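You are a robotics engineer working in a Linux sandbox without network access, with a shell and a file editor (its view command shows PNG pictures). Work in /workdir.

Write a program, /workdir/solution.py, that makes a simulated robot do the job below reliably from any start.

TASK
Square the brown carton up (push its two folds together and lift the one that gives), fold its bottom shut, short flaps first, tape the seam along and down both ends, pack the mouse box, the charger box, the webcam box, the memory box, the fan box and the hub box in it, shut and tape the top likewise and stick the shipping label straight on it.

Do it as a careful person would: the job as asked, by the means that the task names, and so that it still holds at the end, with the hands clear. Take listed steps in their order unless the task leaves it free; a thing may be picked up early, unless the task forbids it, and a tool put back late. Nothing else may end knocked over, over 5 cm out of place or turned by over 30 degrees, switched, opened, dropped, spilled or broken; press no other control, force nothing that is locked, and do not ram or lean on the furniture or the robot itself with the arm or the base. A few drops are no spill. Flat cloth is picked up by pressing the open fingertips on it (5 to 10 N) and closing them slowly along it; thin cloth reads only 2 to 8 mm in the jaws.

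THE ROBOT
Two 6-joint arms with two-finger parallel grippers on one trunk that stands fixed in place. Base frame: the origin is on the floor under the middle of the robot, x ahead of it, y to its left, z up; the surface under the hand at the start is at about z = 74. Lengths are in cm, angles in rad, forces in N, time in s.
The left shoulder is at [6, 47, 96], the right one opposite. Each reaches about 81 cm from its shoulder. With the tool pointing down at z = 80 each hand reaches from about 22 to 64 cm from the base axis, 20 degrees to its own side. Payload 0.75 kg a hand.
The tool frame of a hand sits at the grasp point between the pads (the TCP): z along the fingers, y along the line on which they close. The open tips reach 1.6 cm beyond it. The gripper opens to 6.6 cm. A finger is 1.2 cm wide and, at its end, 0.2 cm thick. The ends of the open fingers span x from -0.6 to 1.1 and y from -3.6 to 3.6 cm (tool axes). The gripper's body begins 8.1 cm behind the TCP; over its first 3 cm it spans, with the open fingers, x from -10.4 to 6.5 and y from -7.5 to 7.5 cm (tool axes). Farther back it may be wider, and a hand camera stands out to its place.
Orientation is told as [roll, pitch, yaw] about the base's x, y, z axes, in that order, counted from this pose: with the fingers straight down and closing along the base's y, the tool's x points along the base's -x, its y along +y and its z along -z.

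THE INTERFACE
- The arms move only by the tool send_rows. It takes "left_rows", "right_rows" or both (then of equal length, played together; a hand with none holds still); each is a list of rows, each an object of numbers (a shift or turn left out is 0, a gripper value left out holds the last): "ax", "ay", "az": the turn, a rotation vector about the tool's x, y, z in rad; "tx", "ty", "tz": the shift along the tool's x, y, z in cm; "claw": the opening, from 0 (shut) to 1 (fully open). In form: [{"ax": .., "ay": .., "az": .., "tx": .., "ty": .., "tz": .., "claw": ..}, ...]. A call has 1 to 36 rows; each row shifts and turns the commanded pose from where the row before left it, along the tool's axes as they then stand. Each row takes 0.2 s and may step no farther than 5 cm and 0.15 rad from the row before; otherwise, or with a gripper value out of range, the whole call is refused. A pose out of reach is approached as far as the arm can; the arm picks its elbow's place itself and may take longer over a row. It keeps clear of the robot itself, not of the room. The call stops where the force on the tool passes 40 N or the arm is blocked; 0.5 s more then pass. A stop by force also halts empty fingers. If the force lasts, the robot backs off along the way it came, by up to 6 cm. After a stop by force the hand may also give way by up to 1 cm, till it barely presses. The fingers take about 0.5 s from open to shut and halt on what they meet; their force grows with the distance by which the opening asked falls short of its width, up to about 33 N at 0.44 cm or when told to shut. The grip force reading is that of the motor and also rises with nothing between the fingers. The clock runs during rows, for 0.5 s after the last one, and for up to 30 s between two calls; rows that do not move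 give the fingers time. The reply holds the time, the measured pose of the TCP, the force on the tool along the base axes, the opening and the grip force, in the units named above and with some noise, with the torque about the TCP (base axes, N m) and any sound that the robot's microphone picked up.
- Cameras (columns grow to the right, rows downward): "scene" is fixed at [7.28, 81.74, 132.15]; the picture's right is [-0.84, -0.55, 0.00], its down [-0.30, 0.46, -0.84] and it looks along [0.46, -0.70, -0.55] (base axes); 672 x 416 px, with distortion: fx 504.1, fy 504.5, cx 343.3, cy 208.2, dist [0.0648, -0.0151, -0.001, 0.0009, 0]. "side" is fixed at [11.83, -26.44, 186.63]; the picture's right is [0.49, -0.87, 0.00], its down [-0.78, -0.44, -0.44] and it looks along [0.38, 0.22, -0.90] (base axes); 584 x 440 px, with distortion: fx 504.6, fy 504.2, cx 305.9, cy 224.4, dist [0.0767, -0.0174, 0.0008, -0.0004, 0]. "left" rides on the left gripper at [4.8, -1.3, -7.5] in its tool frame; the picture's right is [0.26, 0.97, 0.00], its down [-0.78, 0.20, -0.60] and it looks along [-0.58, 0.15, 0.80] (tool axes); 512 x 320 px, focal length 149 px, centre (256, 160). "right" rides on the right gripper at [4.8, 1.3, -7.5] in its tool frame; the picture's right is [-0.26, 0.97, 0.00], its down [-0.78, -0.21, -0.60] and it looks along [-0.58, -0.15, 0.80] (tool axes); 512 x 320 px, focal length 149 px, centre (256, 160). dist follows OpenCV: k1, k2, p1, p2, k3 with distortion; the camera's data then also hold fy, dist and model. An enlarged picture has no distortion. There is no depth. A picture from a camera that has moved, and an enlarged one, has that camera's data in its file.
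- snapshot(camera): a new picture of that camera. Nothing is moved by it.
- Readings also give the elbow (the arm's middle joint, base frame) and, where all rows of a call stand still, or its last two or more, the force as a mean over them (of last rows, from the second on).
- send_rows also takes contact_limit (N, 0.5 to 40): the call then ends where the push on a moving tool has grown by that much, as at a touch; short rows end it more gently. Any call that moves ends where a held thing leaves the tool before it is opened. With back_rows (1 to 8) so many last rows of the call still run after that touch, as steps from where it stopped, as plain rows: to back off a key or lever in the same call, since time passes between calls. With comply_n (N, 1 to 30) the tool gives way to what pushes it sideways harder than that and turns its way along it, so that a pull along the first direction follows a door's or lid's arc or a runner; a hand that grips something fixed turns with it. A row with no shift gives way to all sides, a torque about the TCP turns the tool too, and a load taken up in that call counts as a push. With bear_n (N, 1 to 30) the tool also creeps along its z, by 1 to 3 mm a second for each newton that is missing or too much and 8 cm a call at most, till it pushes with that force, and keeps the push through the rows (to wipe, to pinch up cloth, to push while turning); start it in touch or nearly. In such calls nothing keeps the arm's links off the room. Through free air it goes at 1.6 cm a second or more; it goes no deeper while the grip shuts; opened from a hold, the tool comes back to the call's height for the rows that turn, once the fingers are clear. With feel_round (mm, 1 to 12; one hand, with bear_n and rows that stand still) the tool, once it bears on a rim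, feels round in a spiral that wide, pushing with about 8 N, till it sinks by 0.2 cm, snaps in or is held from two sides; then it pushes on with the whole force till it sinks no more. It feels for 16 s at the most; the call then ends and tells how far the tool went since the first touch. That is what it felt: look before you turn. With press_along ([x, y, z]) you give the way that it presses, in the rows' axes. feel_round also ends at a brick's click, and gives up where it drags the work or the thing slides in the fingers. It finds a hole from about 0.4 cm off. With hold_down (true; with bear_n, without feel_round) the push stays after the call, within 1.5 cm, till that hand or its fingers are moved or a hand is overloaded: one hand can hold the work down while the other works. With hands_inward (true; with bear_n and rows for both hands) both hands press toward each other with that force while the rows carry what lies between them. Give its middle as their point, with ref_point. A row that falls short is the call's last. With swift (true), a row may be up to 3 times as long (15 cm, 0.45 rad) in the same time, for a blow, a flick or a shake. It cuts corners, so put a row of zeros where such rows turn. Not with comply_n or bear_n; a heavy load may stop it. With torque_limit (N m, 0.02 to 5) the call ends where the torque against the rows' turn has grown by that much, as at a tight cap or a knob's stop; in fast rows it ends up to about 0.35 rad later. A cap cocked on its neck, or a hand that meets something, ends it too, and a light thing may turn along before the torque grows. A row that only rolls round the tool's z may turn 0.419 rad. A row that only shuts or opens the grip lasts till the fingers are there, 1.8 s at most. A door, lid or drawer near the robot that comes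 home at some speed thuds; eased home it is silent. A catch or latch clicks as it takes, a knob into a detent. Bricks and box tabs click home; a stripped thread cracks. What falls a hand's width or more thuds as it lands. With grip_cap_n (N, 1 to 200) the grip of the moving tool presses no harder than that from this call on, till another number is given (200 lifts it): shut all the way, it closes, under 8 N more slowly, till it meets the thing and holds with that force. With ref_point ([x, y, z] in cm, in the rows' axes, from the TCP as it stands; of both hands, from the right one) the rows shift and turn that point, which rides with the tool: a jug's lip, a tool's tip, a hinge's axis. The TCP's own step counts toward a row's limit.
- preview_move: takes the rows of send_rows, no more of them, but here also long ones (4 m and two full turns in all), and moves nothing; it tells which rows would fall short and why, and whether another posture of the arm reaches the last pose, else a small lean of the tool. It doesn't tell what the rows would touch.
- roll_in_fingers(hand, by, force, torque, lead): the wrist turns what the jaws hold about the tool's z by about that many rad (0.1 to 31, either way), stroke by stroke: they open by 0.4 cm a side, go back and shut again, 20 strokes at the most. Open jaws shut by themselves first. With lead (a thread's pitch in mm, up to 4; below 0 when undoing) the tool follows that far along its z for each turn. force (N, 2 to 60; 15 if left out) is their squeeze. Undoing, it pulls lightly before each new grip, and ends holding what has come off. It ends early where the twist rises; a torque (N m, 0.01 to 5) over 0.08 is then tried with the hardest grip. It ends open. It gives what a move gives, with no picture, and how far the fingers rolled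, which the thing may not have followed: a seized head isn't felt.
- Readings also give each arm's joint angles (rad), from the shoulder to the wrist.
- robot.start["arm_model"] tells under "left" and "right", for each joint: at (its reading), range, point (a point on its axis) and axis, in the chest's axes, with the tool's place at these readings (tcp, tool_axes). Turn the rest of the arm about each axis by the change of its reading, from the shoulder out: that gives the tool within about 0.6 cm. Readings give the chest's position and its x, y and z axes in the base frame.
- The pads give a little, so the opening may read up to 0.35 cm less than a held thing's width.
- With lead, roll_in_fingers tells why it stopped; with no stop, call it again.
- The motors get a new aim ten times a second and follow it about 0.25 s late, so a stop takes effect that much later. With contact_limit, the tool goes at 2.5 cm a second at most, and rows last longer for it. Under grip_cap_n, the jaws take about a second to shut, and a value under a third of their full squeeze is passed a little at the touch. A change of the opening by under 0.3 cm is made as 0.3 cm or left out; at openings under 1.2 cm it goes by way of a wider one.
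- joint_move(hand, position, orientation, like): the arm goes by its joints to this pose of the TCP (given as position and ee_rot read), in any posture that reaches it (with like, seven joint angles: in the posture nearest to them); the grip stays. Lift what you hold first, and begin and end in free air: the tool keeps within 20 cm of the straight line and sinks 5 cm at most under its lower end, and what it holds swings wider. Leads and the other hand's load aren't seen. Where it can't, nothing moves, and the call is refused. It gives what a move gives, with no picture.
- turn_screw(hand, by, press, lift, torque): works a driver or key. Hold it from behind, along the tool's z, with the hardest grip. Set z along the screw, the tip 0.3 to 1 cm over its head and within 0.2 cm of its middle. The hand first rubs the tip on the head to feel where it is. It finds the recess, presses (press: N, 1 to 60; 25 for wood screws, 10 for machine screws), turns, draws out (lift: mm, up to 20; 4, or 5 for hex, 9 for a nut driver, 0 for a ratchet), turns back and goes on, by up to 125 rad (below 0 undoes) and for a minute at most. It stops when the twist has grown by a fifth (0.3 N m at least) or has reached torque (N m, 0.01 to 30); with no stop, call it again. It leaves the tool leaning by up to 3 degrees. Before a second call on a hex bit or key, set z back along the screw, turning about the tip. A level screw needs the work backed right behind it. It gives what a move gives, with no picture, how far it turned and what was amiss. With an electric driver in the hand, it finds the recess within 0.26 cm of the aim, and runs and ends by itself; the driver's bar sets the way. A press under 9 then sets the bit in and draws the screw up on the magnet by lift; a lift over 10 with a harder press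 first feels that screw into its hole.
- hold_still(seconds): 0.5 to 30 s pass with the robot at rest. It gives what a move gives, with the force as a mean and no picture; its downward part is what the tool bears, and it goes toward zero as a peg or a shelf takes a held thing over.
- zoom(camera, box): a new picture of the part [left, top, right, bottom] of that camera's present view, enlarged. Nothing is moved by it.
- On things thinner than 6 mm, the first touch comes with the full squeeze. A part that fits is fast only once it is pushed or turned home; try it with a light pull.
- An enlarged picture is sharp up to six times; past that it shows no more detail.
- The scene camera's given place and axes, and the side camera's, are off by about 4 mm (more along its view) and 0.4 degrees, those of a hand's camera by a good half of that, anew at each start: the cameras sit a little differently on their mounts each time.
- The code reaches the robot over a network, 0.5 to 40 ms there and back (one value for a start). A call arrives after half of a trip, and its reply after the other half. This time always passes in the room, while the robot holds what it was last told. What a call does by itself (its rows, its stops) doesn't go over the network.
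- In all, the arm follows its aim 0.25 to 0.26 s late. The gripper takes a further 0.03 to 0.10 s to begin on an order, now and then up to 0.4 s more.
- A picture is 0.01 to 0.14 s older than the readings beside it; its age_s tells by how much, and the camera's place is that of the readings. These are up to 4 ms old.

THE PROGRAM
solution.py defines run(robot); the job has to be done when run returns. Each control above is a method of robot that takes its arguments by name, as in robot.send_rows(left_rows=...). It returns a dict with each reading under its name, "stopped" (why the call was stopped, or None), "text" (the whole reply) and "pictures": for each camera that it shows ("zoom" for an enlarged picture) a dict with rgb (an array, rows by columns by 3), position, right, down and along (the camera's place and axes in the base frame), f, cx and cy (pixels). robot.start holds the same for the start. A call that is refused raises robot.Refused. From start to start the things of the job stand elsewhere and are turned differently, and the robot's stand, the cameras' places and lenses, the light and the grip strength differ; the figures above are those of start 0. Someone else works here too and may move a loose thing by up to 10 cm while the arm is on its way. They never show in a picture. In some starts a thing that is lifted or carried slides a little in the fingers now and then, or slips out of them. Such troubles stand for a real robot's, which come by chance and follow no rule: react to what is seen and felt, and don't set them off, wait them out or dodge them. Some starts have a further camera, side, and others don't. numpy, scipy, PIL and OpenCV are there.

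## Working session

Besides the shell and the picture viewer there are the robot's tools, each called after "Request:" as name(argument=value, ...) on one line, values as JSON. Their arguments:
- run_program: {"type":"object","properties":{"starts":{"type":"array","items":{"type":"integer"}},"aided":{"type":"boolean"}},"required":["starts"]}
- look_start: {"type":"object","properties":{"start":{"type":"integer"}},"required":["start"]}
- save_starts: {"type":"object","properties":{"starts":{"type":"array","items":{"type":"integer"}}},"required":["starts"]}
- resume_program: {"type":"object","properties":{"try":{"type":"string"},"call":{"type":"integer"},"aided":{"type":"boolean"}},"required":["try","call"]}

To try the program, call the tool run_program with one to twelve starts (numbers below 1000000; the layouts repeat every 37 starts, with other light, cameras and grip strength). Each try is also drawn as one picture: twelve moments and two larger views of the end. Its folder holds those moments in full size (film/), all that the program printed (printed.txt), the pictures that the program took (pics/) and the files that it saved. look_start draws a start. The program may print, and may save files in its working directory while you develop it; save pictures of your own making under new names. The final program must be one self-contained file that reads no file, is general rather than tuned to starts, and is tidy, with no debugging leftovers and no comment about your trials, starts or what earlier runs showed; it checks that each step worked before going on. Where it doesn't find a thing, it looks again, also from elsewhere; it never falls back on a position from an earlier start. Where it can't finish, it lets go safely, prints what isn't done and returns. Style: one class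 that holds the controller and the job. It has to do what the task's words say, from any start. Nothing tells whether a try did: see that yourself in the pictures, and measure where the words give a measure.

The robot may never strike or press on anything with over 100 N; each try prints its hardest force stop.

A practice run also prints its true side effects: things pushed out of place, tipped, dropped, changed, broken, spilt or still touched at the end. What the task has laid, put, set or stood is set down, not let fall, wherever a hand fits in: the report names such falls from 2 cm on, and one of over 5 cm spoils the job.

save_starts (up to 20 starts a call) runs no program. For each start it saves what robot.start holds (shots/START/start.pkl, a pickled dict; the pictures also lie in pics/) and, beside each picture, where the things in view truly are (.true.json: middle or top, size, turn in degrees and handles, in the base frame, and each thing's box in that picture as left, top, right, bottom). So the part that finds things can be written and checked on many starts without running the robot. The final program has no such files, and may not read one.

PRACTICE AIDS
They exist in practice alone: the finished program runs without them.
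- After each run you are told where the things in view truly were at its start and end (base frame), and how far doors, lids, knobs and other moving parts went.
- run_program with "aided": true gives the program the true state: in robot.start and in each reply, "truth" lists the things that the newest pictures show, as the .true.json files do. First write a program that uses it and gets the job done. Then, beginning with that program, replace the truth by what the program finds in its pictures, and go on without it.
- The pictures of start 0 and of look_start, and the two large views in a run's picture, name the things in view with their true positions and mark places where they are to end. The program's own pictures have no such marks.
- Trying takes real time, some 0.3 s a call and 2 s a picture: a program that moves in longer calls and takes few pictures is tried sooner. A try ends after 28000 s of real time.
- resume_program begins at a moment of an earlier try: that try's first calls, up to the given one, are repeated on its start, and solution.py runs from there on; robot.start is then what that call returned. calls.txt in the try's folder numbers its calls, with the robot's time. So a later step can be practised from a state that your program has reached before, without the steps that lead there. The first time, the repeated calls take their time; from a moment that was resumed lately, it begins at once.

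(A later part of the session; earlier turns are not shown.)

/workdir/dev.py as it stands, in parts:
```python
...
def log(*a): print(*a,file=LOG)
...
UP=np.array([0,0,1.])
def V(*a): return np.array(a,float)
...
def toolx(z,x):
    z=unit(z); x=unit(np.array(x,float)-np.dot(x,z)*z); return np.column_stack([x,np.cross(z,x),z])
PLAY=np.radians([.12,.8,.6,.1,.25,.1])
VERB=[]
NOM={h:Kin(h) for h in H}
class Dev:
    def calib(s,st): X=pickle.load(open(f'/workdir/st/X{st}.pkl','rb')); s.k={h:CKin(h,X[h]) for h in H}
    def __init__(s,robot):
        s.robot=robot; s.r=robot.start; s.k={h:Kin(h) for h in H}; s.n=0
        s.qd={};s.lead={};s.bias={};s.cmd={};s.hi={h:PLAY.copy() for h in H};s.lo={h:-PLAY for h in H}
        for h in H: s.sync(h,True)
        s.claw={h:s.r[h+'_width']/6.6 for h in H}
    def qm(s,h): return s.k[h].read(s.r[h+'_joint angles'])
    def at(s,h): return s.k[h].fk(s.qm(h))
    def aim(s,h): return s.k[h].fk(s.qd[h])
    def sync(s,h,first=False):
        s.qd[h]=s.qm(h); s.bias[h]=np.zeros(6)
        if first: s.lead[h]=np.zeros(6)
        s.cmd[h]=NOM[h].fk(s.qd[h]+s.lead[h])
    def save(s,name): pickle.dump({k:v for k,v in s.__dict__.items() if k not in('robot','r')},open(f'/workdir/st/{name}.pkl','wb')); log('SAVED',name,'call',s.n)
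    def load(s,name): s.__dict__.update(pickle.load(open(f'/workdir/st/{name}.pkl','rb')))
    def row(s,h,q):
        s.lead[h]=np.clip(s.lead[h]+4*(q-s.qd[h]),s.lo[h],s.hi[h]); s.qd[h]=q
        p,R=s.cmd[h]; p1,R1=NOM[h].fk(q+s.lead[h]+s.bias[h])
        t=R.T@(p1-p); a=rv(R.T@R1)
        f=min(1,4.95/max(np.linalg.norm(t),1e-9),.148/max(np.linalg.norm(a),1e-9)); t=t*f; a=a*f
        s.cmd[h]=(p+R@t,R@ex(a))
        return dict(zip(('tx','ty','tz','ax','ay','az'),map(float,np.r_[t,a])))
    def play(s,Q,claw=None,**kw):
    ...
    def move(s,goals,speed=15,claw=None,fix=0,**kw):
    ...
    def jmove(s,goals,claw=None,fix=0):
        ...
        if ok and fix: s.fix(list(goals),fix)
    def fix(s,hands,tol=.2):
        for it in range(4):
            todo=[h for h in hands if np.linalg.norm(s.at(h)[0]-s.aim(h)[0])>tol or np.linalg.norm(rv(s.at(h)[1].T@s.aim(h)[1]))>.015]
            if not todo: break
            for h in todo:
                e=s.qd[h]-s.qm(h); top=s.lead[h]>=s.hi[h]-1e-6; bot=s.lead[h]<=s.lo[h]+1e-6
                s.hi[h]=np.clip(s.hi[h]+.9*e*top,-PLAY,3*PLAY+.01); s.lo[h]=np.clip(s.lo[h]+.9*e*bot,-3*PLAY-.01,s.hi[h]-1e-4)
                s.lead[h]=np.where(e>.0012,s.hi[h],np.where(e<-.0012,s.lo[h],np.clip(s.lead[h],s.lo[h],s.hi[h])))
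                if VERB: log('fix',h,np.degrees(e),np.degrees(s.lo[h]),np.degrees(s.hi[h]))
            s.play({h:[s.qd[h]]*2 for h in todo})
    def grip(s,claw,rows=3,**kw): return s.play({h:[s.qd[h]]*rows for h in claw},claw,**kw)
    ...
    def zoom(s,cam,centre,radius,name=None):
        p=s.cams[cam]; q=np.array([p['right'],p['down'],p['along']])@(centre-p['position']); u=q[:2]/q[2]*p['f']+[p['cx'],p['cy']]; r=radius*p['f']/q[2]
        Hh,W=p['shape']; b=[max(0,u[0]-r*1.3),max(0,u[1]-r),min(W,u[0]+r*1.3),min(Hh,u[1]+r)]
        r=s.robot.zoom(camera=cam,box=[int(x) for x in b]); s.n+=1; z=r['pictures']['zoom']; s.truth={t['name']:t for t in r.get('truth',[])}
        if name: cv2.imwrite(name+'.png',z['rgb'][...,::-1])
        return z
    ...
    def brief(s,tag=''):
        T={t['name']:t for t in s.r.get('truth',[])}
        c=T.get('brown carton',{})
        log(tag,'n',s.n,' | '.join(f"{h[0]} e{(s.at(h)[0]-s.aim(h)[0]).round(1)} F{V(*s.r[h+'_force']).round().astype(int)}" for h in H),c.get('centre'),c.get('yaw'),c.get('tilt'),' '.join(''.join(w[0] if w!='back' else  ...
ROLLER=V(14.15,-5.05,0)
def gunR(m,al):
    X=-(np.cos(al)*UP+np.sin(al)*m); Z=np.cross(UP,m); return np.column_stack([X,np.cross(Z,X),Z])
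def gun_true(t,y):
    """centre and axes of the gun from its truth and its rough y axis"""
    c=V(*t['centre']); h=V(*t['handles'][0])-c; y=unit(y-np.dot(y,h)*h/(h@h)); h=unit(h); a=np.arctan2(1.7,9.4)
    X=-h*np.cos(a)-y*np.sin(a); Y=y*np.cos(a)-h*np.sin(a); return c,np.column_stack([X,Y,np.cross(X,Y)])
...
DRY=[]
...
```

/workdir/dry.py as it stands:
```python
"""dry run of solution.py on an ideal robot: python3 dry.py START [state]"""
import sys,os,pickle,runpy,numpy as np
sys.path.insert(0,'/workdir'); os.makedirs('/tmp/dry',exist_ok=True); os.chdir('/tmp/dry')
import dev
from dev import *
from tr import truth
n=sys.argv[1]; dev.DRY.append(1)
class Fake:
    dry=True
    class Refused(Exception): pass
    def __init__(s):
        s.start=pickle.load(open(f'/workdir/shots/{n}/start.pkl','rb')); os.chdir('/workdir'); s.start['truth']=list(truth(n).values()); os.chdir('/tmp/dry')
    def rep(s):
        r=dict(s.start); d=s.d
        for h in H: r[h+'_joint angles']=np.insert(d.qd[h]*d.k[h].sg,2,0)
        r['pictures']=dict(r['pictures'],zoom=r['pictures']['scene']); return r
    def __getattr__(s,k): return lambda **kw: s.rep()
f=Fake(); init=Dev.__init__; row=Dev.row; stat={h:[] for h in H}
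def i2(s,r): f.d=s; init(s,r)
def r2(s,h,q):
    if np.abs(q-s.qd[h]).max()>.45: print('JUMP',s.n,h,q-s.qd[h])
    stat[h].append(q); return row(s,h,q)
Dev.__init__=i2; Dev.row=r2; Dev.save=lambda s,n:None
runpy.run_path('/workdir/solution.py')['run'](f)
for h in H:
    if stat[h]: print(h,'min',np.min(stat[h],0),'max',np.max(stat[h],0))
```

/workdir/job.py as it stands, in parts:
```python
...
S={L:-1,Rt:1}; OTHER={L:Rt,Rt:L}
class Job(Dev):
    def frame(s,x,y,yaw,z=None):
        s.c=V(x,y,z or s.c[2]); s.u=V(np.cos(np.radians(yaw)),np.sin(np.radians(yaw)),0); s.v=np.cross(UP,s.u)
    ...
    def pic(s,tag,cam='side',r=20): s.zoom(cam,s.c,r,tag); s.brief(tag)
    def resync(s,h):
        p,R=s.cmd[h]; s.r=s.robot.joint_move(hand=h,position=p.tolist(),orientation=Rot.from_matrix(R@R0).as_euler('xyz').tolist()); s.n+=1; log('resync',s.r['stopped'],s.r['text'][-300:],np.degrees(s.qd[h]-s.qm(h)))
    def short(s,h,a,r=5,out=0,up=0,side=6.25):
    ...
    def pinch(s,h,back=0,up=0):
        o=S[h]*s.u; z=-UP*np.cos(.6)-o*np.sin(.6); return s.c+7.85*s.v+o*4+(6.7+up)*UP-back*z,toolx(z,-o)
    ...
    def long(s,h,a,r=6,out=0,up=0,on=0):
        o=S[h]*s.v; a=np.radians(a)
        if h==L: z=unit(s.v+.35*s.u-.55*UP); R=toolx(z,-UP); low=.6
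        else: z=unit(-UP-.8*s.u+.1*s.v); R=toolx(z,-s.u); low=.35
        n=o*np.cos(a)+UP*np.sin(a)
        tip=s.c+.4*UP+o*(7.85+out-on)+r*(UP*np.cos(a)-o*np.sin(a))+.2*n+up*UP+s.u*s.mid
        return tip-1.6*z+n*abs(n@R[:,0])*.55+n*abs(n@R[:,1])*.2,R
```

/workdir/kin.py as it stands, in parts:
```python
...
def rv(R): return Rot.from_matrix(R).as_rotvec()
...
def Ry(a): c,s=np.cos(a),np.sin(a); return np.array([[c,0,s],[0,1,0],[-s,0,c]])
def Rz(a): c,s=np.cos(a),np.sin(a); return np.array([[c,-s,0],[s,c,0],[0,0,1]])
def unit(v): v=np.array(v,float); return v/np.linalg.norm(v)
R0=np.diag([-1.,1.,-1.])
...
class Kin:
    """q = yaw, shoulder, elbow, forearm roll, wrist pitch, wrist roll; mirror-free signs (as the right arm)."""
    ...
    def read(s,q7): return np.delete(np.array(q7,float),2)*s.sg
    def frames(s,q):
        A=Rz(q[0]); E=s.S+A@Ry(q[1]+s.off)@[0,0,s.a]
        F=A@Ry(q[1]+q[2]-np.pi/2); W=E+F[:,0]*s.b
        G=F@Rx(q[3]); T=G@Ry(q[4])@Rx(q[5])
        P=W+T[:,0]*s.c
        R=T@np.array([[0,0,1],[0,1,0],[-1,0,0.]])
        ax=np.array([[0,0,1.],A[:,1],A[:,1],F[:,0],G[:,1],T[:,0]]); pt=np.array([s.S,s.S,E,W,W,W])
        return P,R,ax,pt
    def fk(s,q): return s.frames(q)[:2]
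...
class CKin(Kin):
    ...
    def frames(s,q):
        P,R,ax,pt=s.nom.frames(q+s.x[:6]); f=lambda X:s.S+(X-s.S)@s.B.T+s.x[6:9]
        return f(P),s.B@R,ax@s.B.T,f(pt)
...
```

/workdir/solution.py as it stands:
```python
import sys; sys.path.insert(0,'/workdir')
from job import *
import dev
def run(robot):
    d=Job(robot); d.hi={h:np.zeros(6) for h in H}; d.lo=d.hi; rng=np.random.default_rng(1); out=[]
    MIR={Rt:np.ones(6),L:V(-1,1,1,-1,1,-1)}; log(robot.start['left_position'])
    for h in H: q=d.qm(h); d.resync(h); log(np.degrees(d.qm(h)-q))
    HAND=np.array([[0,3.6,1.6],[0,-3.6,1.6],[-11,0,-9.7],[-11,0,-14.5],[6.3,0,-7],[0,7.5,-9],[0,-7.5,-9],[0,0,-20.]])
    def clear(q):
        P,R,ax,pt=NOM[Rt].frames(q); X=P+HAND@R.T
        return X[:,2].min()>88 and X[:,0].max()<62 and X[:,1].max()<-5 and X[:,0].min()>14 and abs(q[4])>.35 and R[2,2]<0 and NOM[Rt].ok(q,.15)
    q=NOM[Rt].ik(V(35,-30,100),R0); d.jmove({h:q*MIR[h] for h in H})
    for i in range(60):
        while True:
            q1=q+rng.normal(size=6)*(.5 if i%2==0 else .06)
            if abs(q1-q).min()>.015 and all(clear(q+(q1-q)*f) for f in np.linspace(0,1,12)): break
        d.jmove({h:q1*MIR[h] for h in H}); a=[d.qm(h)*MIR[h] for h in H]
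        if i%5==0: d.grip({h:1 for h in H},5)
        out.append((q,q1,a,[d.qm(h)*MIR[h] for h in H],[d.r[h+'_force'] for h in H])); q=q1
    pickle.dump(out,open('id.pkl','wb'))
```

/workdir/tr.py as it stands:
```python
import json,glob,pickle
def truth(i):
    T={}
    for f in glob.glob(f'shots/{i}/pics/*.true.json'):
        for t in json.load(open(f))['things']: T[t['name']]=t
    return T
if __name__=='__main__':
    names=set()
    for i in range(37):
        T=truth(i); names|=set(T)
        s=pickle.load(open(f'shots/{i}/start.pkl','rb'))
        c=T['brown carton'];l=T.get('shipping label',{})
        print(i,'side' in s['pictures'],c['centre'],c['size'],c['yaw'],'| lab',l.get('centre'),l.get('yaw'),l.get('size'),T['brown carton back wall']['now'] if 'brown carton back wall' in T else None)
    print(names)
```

```bash
cd /workdir; grep -v -E "^(right_|chest|left_)" runs/041_start4/log.txt | cut -c1-200; cat > an5.py <<'EOF'
import pickle,sys
from kin import *
np.set_printoptions(precision=2,suppress=True,linewidth=170)
k=Kin('right')
def levers(q):
    P,R,ax,pt=k.frames(q); E,W=pt[2],pt[3]
    return np.array([[np.dot(np.cross(c-pt[j],[0,0,-1]),ax[j]) for c in (E,W,W+R[:,2]*8,)]+[np.dot(np.cross(-R[:,0],[0,0,-1]),ax[j])] for j in range(6)])
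for s in (4,11):
    o=pickle.load(open(f'runs/041_start{s}/id.pkl','rb'))
    Q0,Q1,A,B,F=[np.array([a[i] for a in o]) for i in range(5)]; G=np.array([levers(q) for q in Q1]); D=np.sign(Q1-Q0)
    print('creep',np.degrees(abs(B-A)[::5].mean((0,1))))
    for h in (0,1):
        E=np.degrees(A[:,h]-Q1)
        for j in range(6):
            g={0:G[:,1,2]*0,1:G[:,1,2]+G[:,1,1]+.7*G[:,1,0],2:G[:,2,2]+.6*G[:,2,1]}.get(j,G[:,j,2])/30
            X=np.c_[g*0+1,g,D[:,j],D[:,j]*abs(g)]; c=np.linalg.lstsq(X,E[:,j],rcond=None)[0]; r=E[:,j]-X@c
            print(s,h,j,c,'g',np.array([g.min(),g.max()]),'rms %.2f of %.2f'%(r.std(),E[:,j].std()),'small %.2f'%np.mean((r*D[:,j])[1::2]))
EOF
python an5.py
```

```text
[36.09, 21.17, 100.85]
resync None force: [2.0, 2.8, 1.3]
[-0.06  0.11  0.   -0.11  0.    0.  ]
resync None ht_force: [-0.1, 0.5, 1.3]
[ 0.    0.29  0.11  0.   -0.11  0.  ]
creep [0.07 0.07 0.12 0.11 0.12 0.1 ]
4 0 0 [ 0.04  0.   -0.21  0.  ] g [0. 0.] rms 0.20 of 0.29 small 0.00
4 0 1 [ 0.04  0.38 -0.52 -0.14] g [0.3  3.82] rms 0.23 of 0.80 small -0.01
4 0 2 [ 0.06  0.2  -0.68  0.13] g [0.89 1.83] rms 0.24 of 0.55 small -0.01
4 0 3 [-0.17  2.34 -0.14 -0.55] g [-0.03  0.24] rms 0.22 of 0.36 small -0.02
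4 0 4 [-0.01  0.92 -0.34  0.18] g [-0.23  0.26] rms 0.18 of 0.41 small 0.02
4 0 5 [-0.05  0.   -0.21 -0.  ] g [-0.  0.] rms 0.26 of 0.34 small 0.04
4 1 0 [ 0.05  0.   -0.25  0.  ] g [0. 0.] rms 0.20 of 0.32 small 0.02
4 1 1 [ 0.26  0.3  -0.43 -0.17] g [0.3  3.82] rms 0.19 of 0.77 small 0.01
4 1 2 [-0.24  0.32 -0.41 -0.04] g [0.89 1.83] rms 0.21 of 0.50 small 0.02
4 1 3 [-0.23  2.15 -0.14 -0.92] g [-0.03  0.24] rms 0.19 of 0.37 small 0.03
4 1 4 [ 0.06  0.99 -0.24 -0.23] g [-0.23  0.26] rms 0.15 of 0.37 small 0.02
4 1 5 [-0.07  0.   -0.22 -0.  ] g [-0.  0.] rms 0.25 of 0.33 small 0.03
creep [0.1  0.09 0.14 0.11 0.12 0.1 ]
11 0 0 [ 0.05  0.   -0.22  0.  ] g [0. 0.] rms 0.25 of 0.34 small 0.06
11 0 1 [ 0.27  0.29 -0.56 -0.12] g [0.3  3.82] rms 0.33 of 0.83 small 0.06
11 0 2 [ 0.49 -0.15 -0.57  0.14] g [0.89 1.83] rms 0.38 of 0.53 small 0.06
11 0 3 [-0.21  2.43 -0.26 -0.17] g [-0.03  0.24] rms 0.20 of 0.40 small -0.00
11 0 4 [-0.05  0.44 -0.38  0.46] g [-0.23  0.26] rms 0.24 of 0.41 small -0.00
11 0 5 [-0.06  0.   -0.27 -0.  ] g [-0.  0.] rms 0.31 of 0.41 small 0.07
11 1 0 [ 0.03  0.   -0.2   0.  ] g [0. 0.] rms 0.26 of 0.33 small 0.03
11 1 1 [ 0.26  0.27 -0.39 -0.17] g [0.3  3.82] rms 0.22 of 0.74 small -0.06
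11 1 2 [-0.63  0.67  0.05 -0.29] g [0.89 1.83] rms 0.29 of 0.47 small -0.04
11 1 3 [-0.08  1.78 -0.33  0.41] g [-0.03  0.24] rms 0.22 of 0.39 small -0.03
11 1 4 [-0.    1.2  -0.27 -0.29] g [-0.23  0.26] rms 0.24 of 0.46 small 0.03
11 1 5 [-0.03  0.   -0.2  -0.  ] g [-0.  0.] rms 0.26 of 0.33 small 0.03
```

```bash
cd /workdir; cat >> an5.py <<'EOF'
import matplotlib; matplotlib.use('Agg'); import matplotlib.pyplot as plt
fig,ax=plt.subplots(4,6,figsize=(18,10))
for i,s in enumerate((4,11)):
    o=pickle.load(open(f'runs/041_start{s}/id.pkl','rb')); Q0,Q1,A,B,F=[np.array([a[i] for a in o]) for i in range(5)]; D=np.sign(Q1-Q0)
    for j in range(6):
        E=np.degrees(A[:,1,j]-Q1[:,j]); ax[2*i,j].scatter(Q1[:,j],E,c=D[:,j],cmap='bwr',s=14); ax[2*i+1,j].scatter((Q1-Q0)[:,j],E,c=np.arange(60),s=14)
        ax[2*i+1,j].scatter((Q1-Q0)[::5,j],np.degrees(B[:,1,j]-Q1[:,j])[::5],c='r',marker='x')
plt.tight_layout(); plt.savefig('v/m.png',dpi=85)
EOF
python an5.py | tail -1
```

```text
11 1 5 [-0.03  0.   -0.2  -0.  ] g [-0.  0.] rms 0.26 of 0.33 small 0.03Traceback (most recent call last):
  File "/workdir/an5.py", line 18, in <module>
    import matplotlib; matplotlib.use('Agg'); import matplotlib.pyplot as plt
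    ^^^^^^^^^^^^^^^^^
ModuleNotFoundError: No module named 'matplotlib'
```

View /workdir/v/m.png

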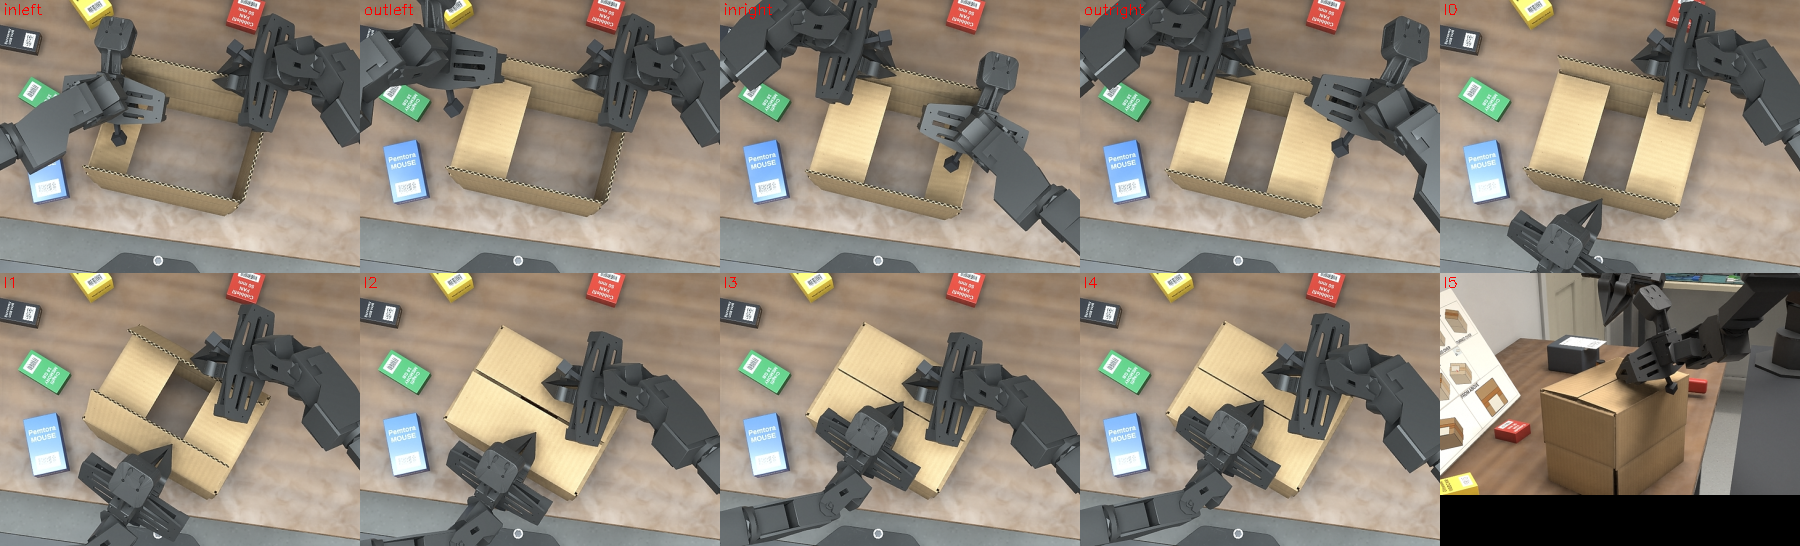

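```bash
cd /workdir; python - <<'EOF'
import pickle,cv2,numpy as np
def plot(x,y,c):
    im=np.full((200,260,3),255,'u1'); cv2.line(im,(0,100),(260,100),(200,200,200))
    for a,b,k in zip(x,y,c): cv2.circle(im,(int(10+240*(a-x.min())/np.ptp(x)),int(100-b*45)),2,(0,0,255) if k>0 else (255,0,0),-1)
    cv2.rectangle(im,(0,0),(259,199),(0,0,0)); return im
o=pickle.load(open('runs/041_start11/id.pkl','rb')); Q0,Q1,A,B,F=[np.array([a[i] for a in o]) for i in range(5)]; D=np.sign(Q1-Q0); E=np.degrees(A[:,1]-Q1)
cv2.imwrite('v/m.png',np.vstack([np.hstack([plot(X[:,j],E[:,j],D[:,j]) for j in range(6)]) for X in (Q1,np.arcsinh((Q1-Q0)*10),np.arange(60)[:,None]+Q1*0)]))
print(np.c_[E[::5,5],np.degrees(B[:,1]-Q1)[::5,5],(Q1-Q0)[::5,5]].round(2).T)
EOF
```

```text
[[-0.08  0.33 -0.13  0.06  0.02  0.08 -0.04  0.01  0.11 -0.69 -0.14  0.2 ]
 [-0.08  0.1  -0.13  0.06  0.02  0.2   0.14  0.01  0.11 -0.69 -0.02  0.2 ]
 [ 0.22 -0.09  0.61 -0.1  -0.34  0.03  0.64 -0.08 -0.09  0.07  0.84 -0.04]]
```

View /workdir/v/m.png

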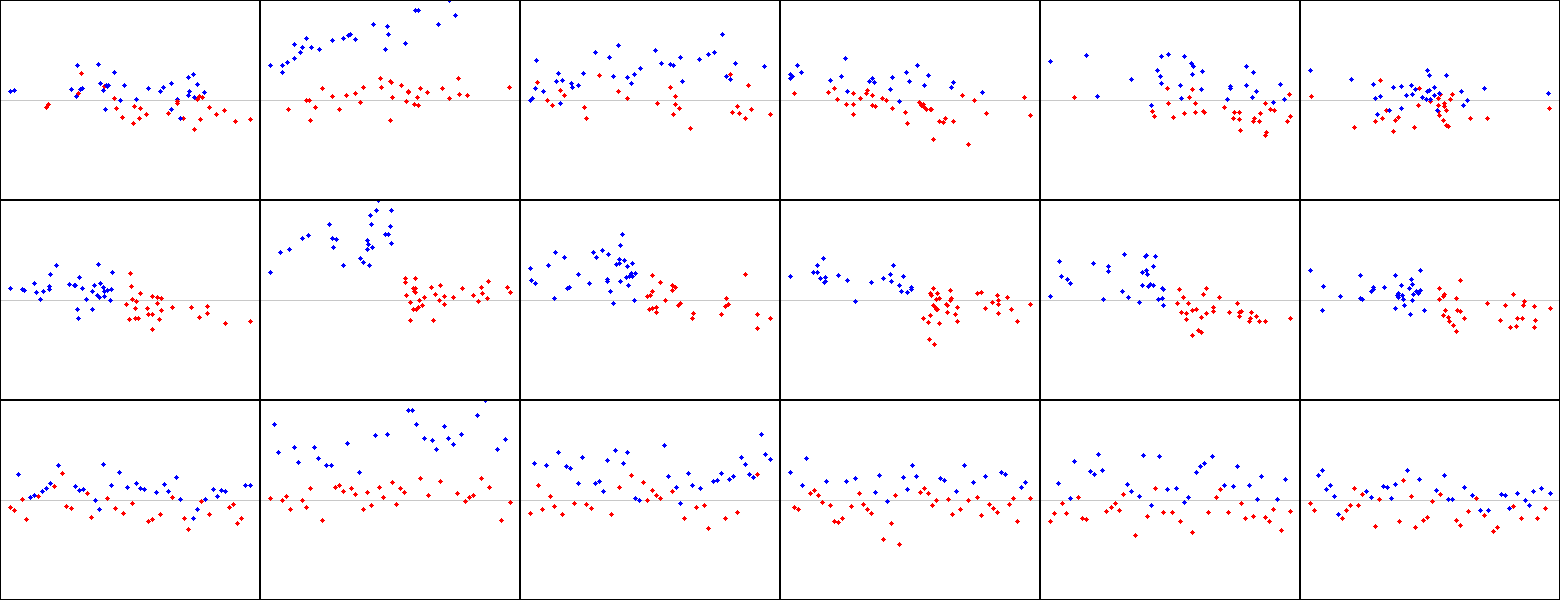

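```bash
cd /workdir
for r in runs/01[89]* runs/02[0-4]*; do echo "== $r"; grep -n -E "P=V|gx|grip\(" $r/solution.py | cut -c1-170 | head -5; head -c 700 $r/log.txt | cut -c1-170| head -5; done
```

```text
== runs/018_start11
== runs/019_start11
{'name': 'red tape gun', 'centre': [44.9, -22.5, 76.9], 'size': [30.7, 12.5, 5.8], 'yaw': 0.0, 'tilt': 0, 'foot_top_z': [74.0, 79.8], 'handles': [[35.5, -24.2, 76.9]]}
== runs/020_start11
{'name': 'red tape gun', 'centre': [44.9, -22.5, 76.9], 'size': [30.7, 12.5, 5.8], 'yaw': 0.0, 'tilt': 0, 'foot_top_z': [74.0, 79.8], 'handles': [[35.5, -24.2, 76.9]]}
== runs/021_start11
10:    P=V(-5.5,-1.7,-.9); Rg=R0
13:    d.grip({Rt:0},5); d.show('shut')
16:    d.move({Rt:(c+G@P+12*UP,G@Rg)},8); d.grip({Rt:0},3); tr('a_lift')
down n 6 t 7.3 l [ 30.16  44.97 109.89] e[ 0.16 -0.03 -0.11] F[0. 0. 2.] w6.6 | r [ 39.38 -24.21  75.93] e[-0.02 -0.01 -0.07] F[-5. -3.  1.] w5.3
shut n 7 t 9.4 l [ 30.16  44.97 109.89] e[ 0.16 -0.03 -0.11] F[-2. -0.  1.] w6.6 | r [ 39.48 -24.28  75.99] e[ 0.08 -0.08 -0.01] F[-5. -4.  1.] w2.18
a_lift n 10 t 12.6 l [ 30.17  44.96 109.83] e[ 0.17 -0.04 -0.17] F[-1.  0.  1.] w6.6 | r [ 39.52 -24.41  87.42] e[ 0.12 -0.21 -0.58] F[ 0.  0. -8.] w2.16
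    [-0.04  0.06 -0.03] {'name': 'red tape gun', 'centre': [44.7, -22.4, 84.8], 'size': [30.7, 12.5, 5.8], 'yaw': 2.0, 'tilt': 35, 'foot_top_z': [73.6, 95.9], 'handles': 
[0.6  0.16 1.53 0.   1.45 0.6 ] [0.34 0.24 2.07 2.03 1.12
== runs/022_start11
7:    P=V(-9.3,-1.7,0); Rg=G@Ry(-.35)@Rz(np.pi)@R0
11:    d.grip({Rt:0},6,grip_cap_n=15); d.show('shut')
19:    d.grip({Rt:0},4,grip_cap_n=200); tr('b1'); d.save('g0')
[ 0.79  0.12  2.16 -0.41  0.65 -2.05]
down n 9 t 14.4 l [ 19.99  74.82 109.87] e[-0.01 -0.18 -0.13] F[1. 3. 2.] w6.6 | r [ 35.59 -24.07  77.08] e[-0.01  0.13  0.18] F[-1. -1.  2.] w5.3
shut n 10 t 18.1 l [ 19.97  74.78 109.91] e[-0.03 -0.22 -0.09] F[3. 2. 1.] w6.6 | r [ 35.55 -24.19  76.97] e[-0.05  0.01  0.07] F[1. 1. 3.] w2.2
a0 n 12 t 20.0 l [ 19.97  74.78 109.91] e[-0.03 -0.22 -0.09] F[2. 3. 1.] w6.6 | r [ 35.16 -24.43  82.75] e[-0.13 -0.23 -0.29] F[ 1. -0. -7.] w2.18
    [0.02 0.09 0.04] 16.5 [44.4, -22.7, 80.4] 1.0 14 [[35.3, -24.5, 82.7]]
== runs/023_start11
6:    P=V(-9.3,-1.7,0); Rg=G@Ry(-.35)@R0
10:    d.grip({Rt:0},6,grip_cap_n=15)
14:    d.move({Rt:[(p,Rg),(p,Ry(.2)@Rg)]},8); d.grip({Rt:0},4); d.grip({Rt:0},4,grip_cap_n=200); d.fix([Rt])
[ 0.79  0.12  2.16 -0.41  0.65  1.09]
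[[ 0.  0. -1.]
 [ 0.  1.  0.]
 [ 1.  0.  0.]] [ 0.  -3.3 23.5]
b 20 read [ 29.94 -17.79  82.08] err [-0.06  0.21  0.08] true [ 29.48 -22.28  81.3 ] rot [-0. 14.  0.] [-2. -1. -4.] [ 0.01 -0.06  0.07] 2.18
== runs/024_start11
[[ 0.24 -0.   -0.97]
 [ 0.    1.   -0.  ]
 [ 0.97 -0.    0.24]] [ 4.49 -2.98 24.33]
SAVED g0b call 22
c4.7 24 read [ 30.03 -21.96  75.58] err [0.03 0.04 0.28] true [ 30.45 -21.46  75.66] rot [ 1. -1. -0.] [ 0. -1. -1.] [-0.09 -0.02  0.07] 2.18
```

View /workdir/start0/pics/000_side.png

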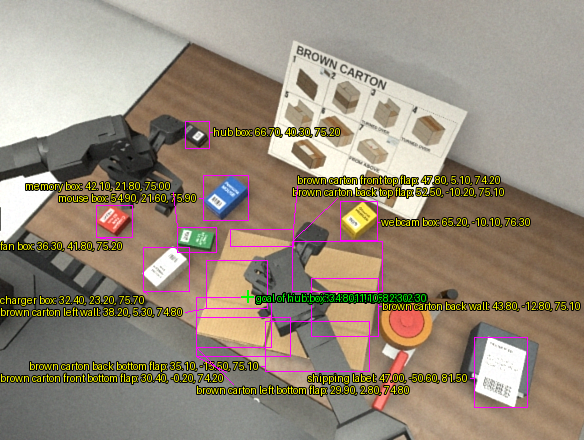

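```bash
cd /workdir; python - <<'EOF'
s=open('dev.py').read()
i=s.index("        s.lead[h]=np.clip(s.lead[h]+4*"); j=s.index("        t=R.T@(p1-p)")
s=s[:i]+"""        sag,fr=s.ff(h,q); s.way[h]=np.clip(s.way[h]+4*(q-s.qd[h])/fr,-1,1); s.bias[h]*=np.exp(-np.abs(q-s.qd[h]).max()*1.5); s.qd[h]=q
        p,R=s.cmd[h]; p1,R1=NOM[h].fk(q-sag+s.way[h]*fr+s.bias[h])
"""+s[j:]
s=s.replace("    def row(s,h,q):","""    def ff(s,h,q):
        P,R,ax,pt=NOM[h].frames(q); E,W=pt[2],pt[3]; G=W+8*R[:,2]; lev=lambda c,j:np.cross(c-pt[j],-UP)@ax[j]/30
        g=lev(G,1)+lev(W,1)+.7*lev(E,1); w=s.load_n[h]*30*np.array([lev(P,j) for j in range(6)])*FLEX
        return np.radians([0,.2+.31*g,.35,2.2*lev(G,3),.9*lev(G,4),0])+w,np.radians([.22,.48+.15*g,.48,.27,.3,.22])
    def row(s,h,q):""")
s=s.replace("s.hi={h:PLAY.copy() for h in H};s.lo={h:-PLAY for h in H}","s.way={h:np.zeros(6) for h in H};s.load_n={h:0 for h in H}")
s=s.replace("NOM={","FLEX=V(0,1,1,3,3,0)/20000\nNOM={")
i=s.index("                e=s.qd[h]-s.qm(h); top"); j=s.index("            s.play({h:[s.qd[h]]*2")
s=s[:i]+"""                e=s.qd[h]-s.qm(h); s.bias[h]+=e*(abs(e)>.0012); s.way[h]=np.where(abs(e)>.0012,np.sign(e),s.way[h])
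                if VERB: log('fix',h,np.degrees(e),s.at(h)[0]-s.aim(h)[0])
"""+s[j:]
s=s.replace("s.cmd[h]=NOM[h].fk(s.qd[h]+s.lead[h])","s.cmd[h]=NOM[h].fk(s.qd[h])")
s=s.replace("def fix(s,hands,tol=.2):\n        for it in range(4):","def fix(s,hands,tol=.2):\n        for it in range(3):")
open('dev.py','w').write(s)
s=open('job.py').read()
s=s.replace("s.r['text'][-300:],","")
i=s.index("        o=S[h]*s.v; a=np.radians(a)"); j=s.index("        n=o*np.cos(a)")
s=s[:i]+"        o=-S[h]*s.v; a=np.radians(a); z=unit(-o+.3*s.u-.55*UP); R=toolx(z,-UP)\n"+s[j:]
s+='''    def gun_pose(s,p,G):
        """tool pose for the roller at p and the gun's axes G"""
        R=G@s.Rgt; return p+G@(s.Pg-ROLLER),R
    def take_gun(s,c,yaw):
        G=Rz(np.radians(yaw)); s.Pg=V(-4.6,-1.7,-.4); s.Rgt=Ry(-.25)@R0; r=c+G@ROLLER; s.gun0=(r,G)
        s.jmove({Rt:s.gun_pose(r+12*UP,G)},claw={Rt:.7}); s.move({Rt:s.gun_pose(r,G)},fix=.2); s.grip({Rt:0},5)
        tip=V(.65,0,-2.9); s.load_n[Rt]=4.4
        W=[(r+G@(tip-Ry(a)@tip-V(a*4,0,0)),G@Ry(a)) for a in (.25,.5,.75,.95)]; W.append((W[-1][0]+5*UP,W[-1][1])); s.gunway=W
        s.move({Rt:[s.gun_pose(*w) for w in W]},8)
    def roll(s,u,w,al): return s.gun_pose(s.P(u,0,w),gunR(-s.u,np.radians(al)))
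    def gun_state(s,tag,cam='scene',r=16):
        p,R=s.at(Rt); G=R@s.Rgt.T; ro=p-G@(s.Pg-ROLLER); s.zoom(cam,ro+3*UP,r,tag); t=s.truth.get('red tape gun'); A=np.array([s.u,s.v,UP])
        if t and not DRY: cg,Gw=gun_true(t,G[:,1]); log('   gun read',A@(ro-s.c),'true',A@(cg+Gw@ROLLER-s.c),'rot',np.degrees(rv(G.T@Gw)).round(),'Tq',V(*s.r['right_torque']))
        s.brief(tag)
'''
open('job.py','w').write(s)
EOF
cat > solution.py <<'EOF'
import sys; sys.path.insert(0,'/workdir')
from job import *
def run(robot):
    d=Job(robot); d.load('t2'); d.calib(4); d.mid=0; VERB.append(1)
    d.jmove({Rt:(V(35,-30,110),d.aim(Rt)[1])})
    W=[d.pinch(L,0,1.5)]
    for f in (.33,.66,1): d.frame(39+f*1.5,-2.6-f,-95+75*f); W.append(d.pinch(L,0,1.5))
    d.move({L:W+[d.pinch(L)]},8); d.grip({L:.7}); d.move({L:d.pinch(L,10)}); d.pic('a')
    if not DRY:
        T=d.truth; c=(V(*T['brown carton']['centre'])+V(*T['brown carton back wall']['centre']))/2; d.frame(c[0],c[1],T['brown carton']['yaw'])
    d.jmove({h:d.long(h,0,out=4,up=8) for h in H},claw={L:0}); log(d.qd)
    d.move({h:d.long(h,0,out=1.5) for h in H},fix=.2); d.pic('l0')
    d.move({h:[d.long(h,a) for a in (0,15,30)] for h in H},6); d.pic('l1')
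    d.move({h:[d.long(h,a,r) for a,r in ((50,6),(70,5.5),(90,4.5))] for h in H},6); d.brief('l2')
    d.move({L:d.long(L,90,4.5,on=5,up=-1)},6); d.brief('l3')
    d.move({Rt:[d.long(Rt,90,4.5,up=3),d.long(Rt,90,4.5,up=8,out=12)]}); d.pic('l4'); d.save('t3')
    d.take_gun(V(42.6,-42.5,76.9),-3); d.gun_state('g0'); log(d.qd)
    d.move({Rt:[d.gun_pose(V(46,-32,90),gunR(unit([-.7,-.7,0]),.1)),d.gun_pose(V(52,-20,90),gunR(-d.u,.17)),d.roll(16,-4,10)]},12,fix=.2); log(d.qd); d.gun_state('g1'); d.save('t4')
    if DRY: d.move({Rt:[d.roll(12,-5,10),d.roll(12,2,10),d.roll(-12,2,55),d.roll(-12,-14,55)]})
EOF
python dry.py 4; grep "^{" /tmp/dry/log.txt
```

```text
Traceback (most recent call last):
  File "/workdir/dry.py", line 24, in <module>
    runpy.run_path('/workdir/solution.py')['run'](f)
    ~~~~~~~~~~~~~~~~~~~~~~~~~~~~~~~~~~~~~~~~~~~~~^^^
  File "/workdir/solution.py", line 8, in run
    d.move({L:W+[d.pinch(L)]},8); d.grip({L:.7}); d.move({L:d.pinch(L,10)}); d.pic('a')
    ~~~~~~^^^^^^^^^^^^^^^^^^^^^^
  File "/workdir/dev.py", line 67, in move
    if not s.k[h].ok(q): raise RuntimeError(f'unreachable {h} {p} {R[:,2]} {q}')
                         ^^^^^^^^^^^^^^^^^^^^^^^^^^^^^^^^^^^^^^^^^^^^^^^^^^^^^^^
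RuntimeError: unreachable left [ 43.33   4.77 100.  ] [ 0.36 -0.44 -0.83] [-0.82  0.32  1.45 -0.12  0.75 -3.08]
```

```bash
cd /workdir && ls
```

```text
__pycache__
an1.py
an1b.py
an2.py
an3.py
an4.py
an5.py
cal.py
cal2.py
cal3.py
camerr.py
design.py
dev.py
dry.py
gg.py
job.py
kin.py
lg
lib0.py
m.py
mkx.py
mont.py
ortho.py
pics
runs
s_flap.py
shots
solution.py
st
start0
tr.py
tr2.py
v
```

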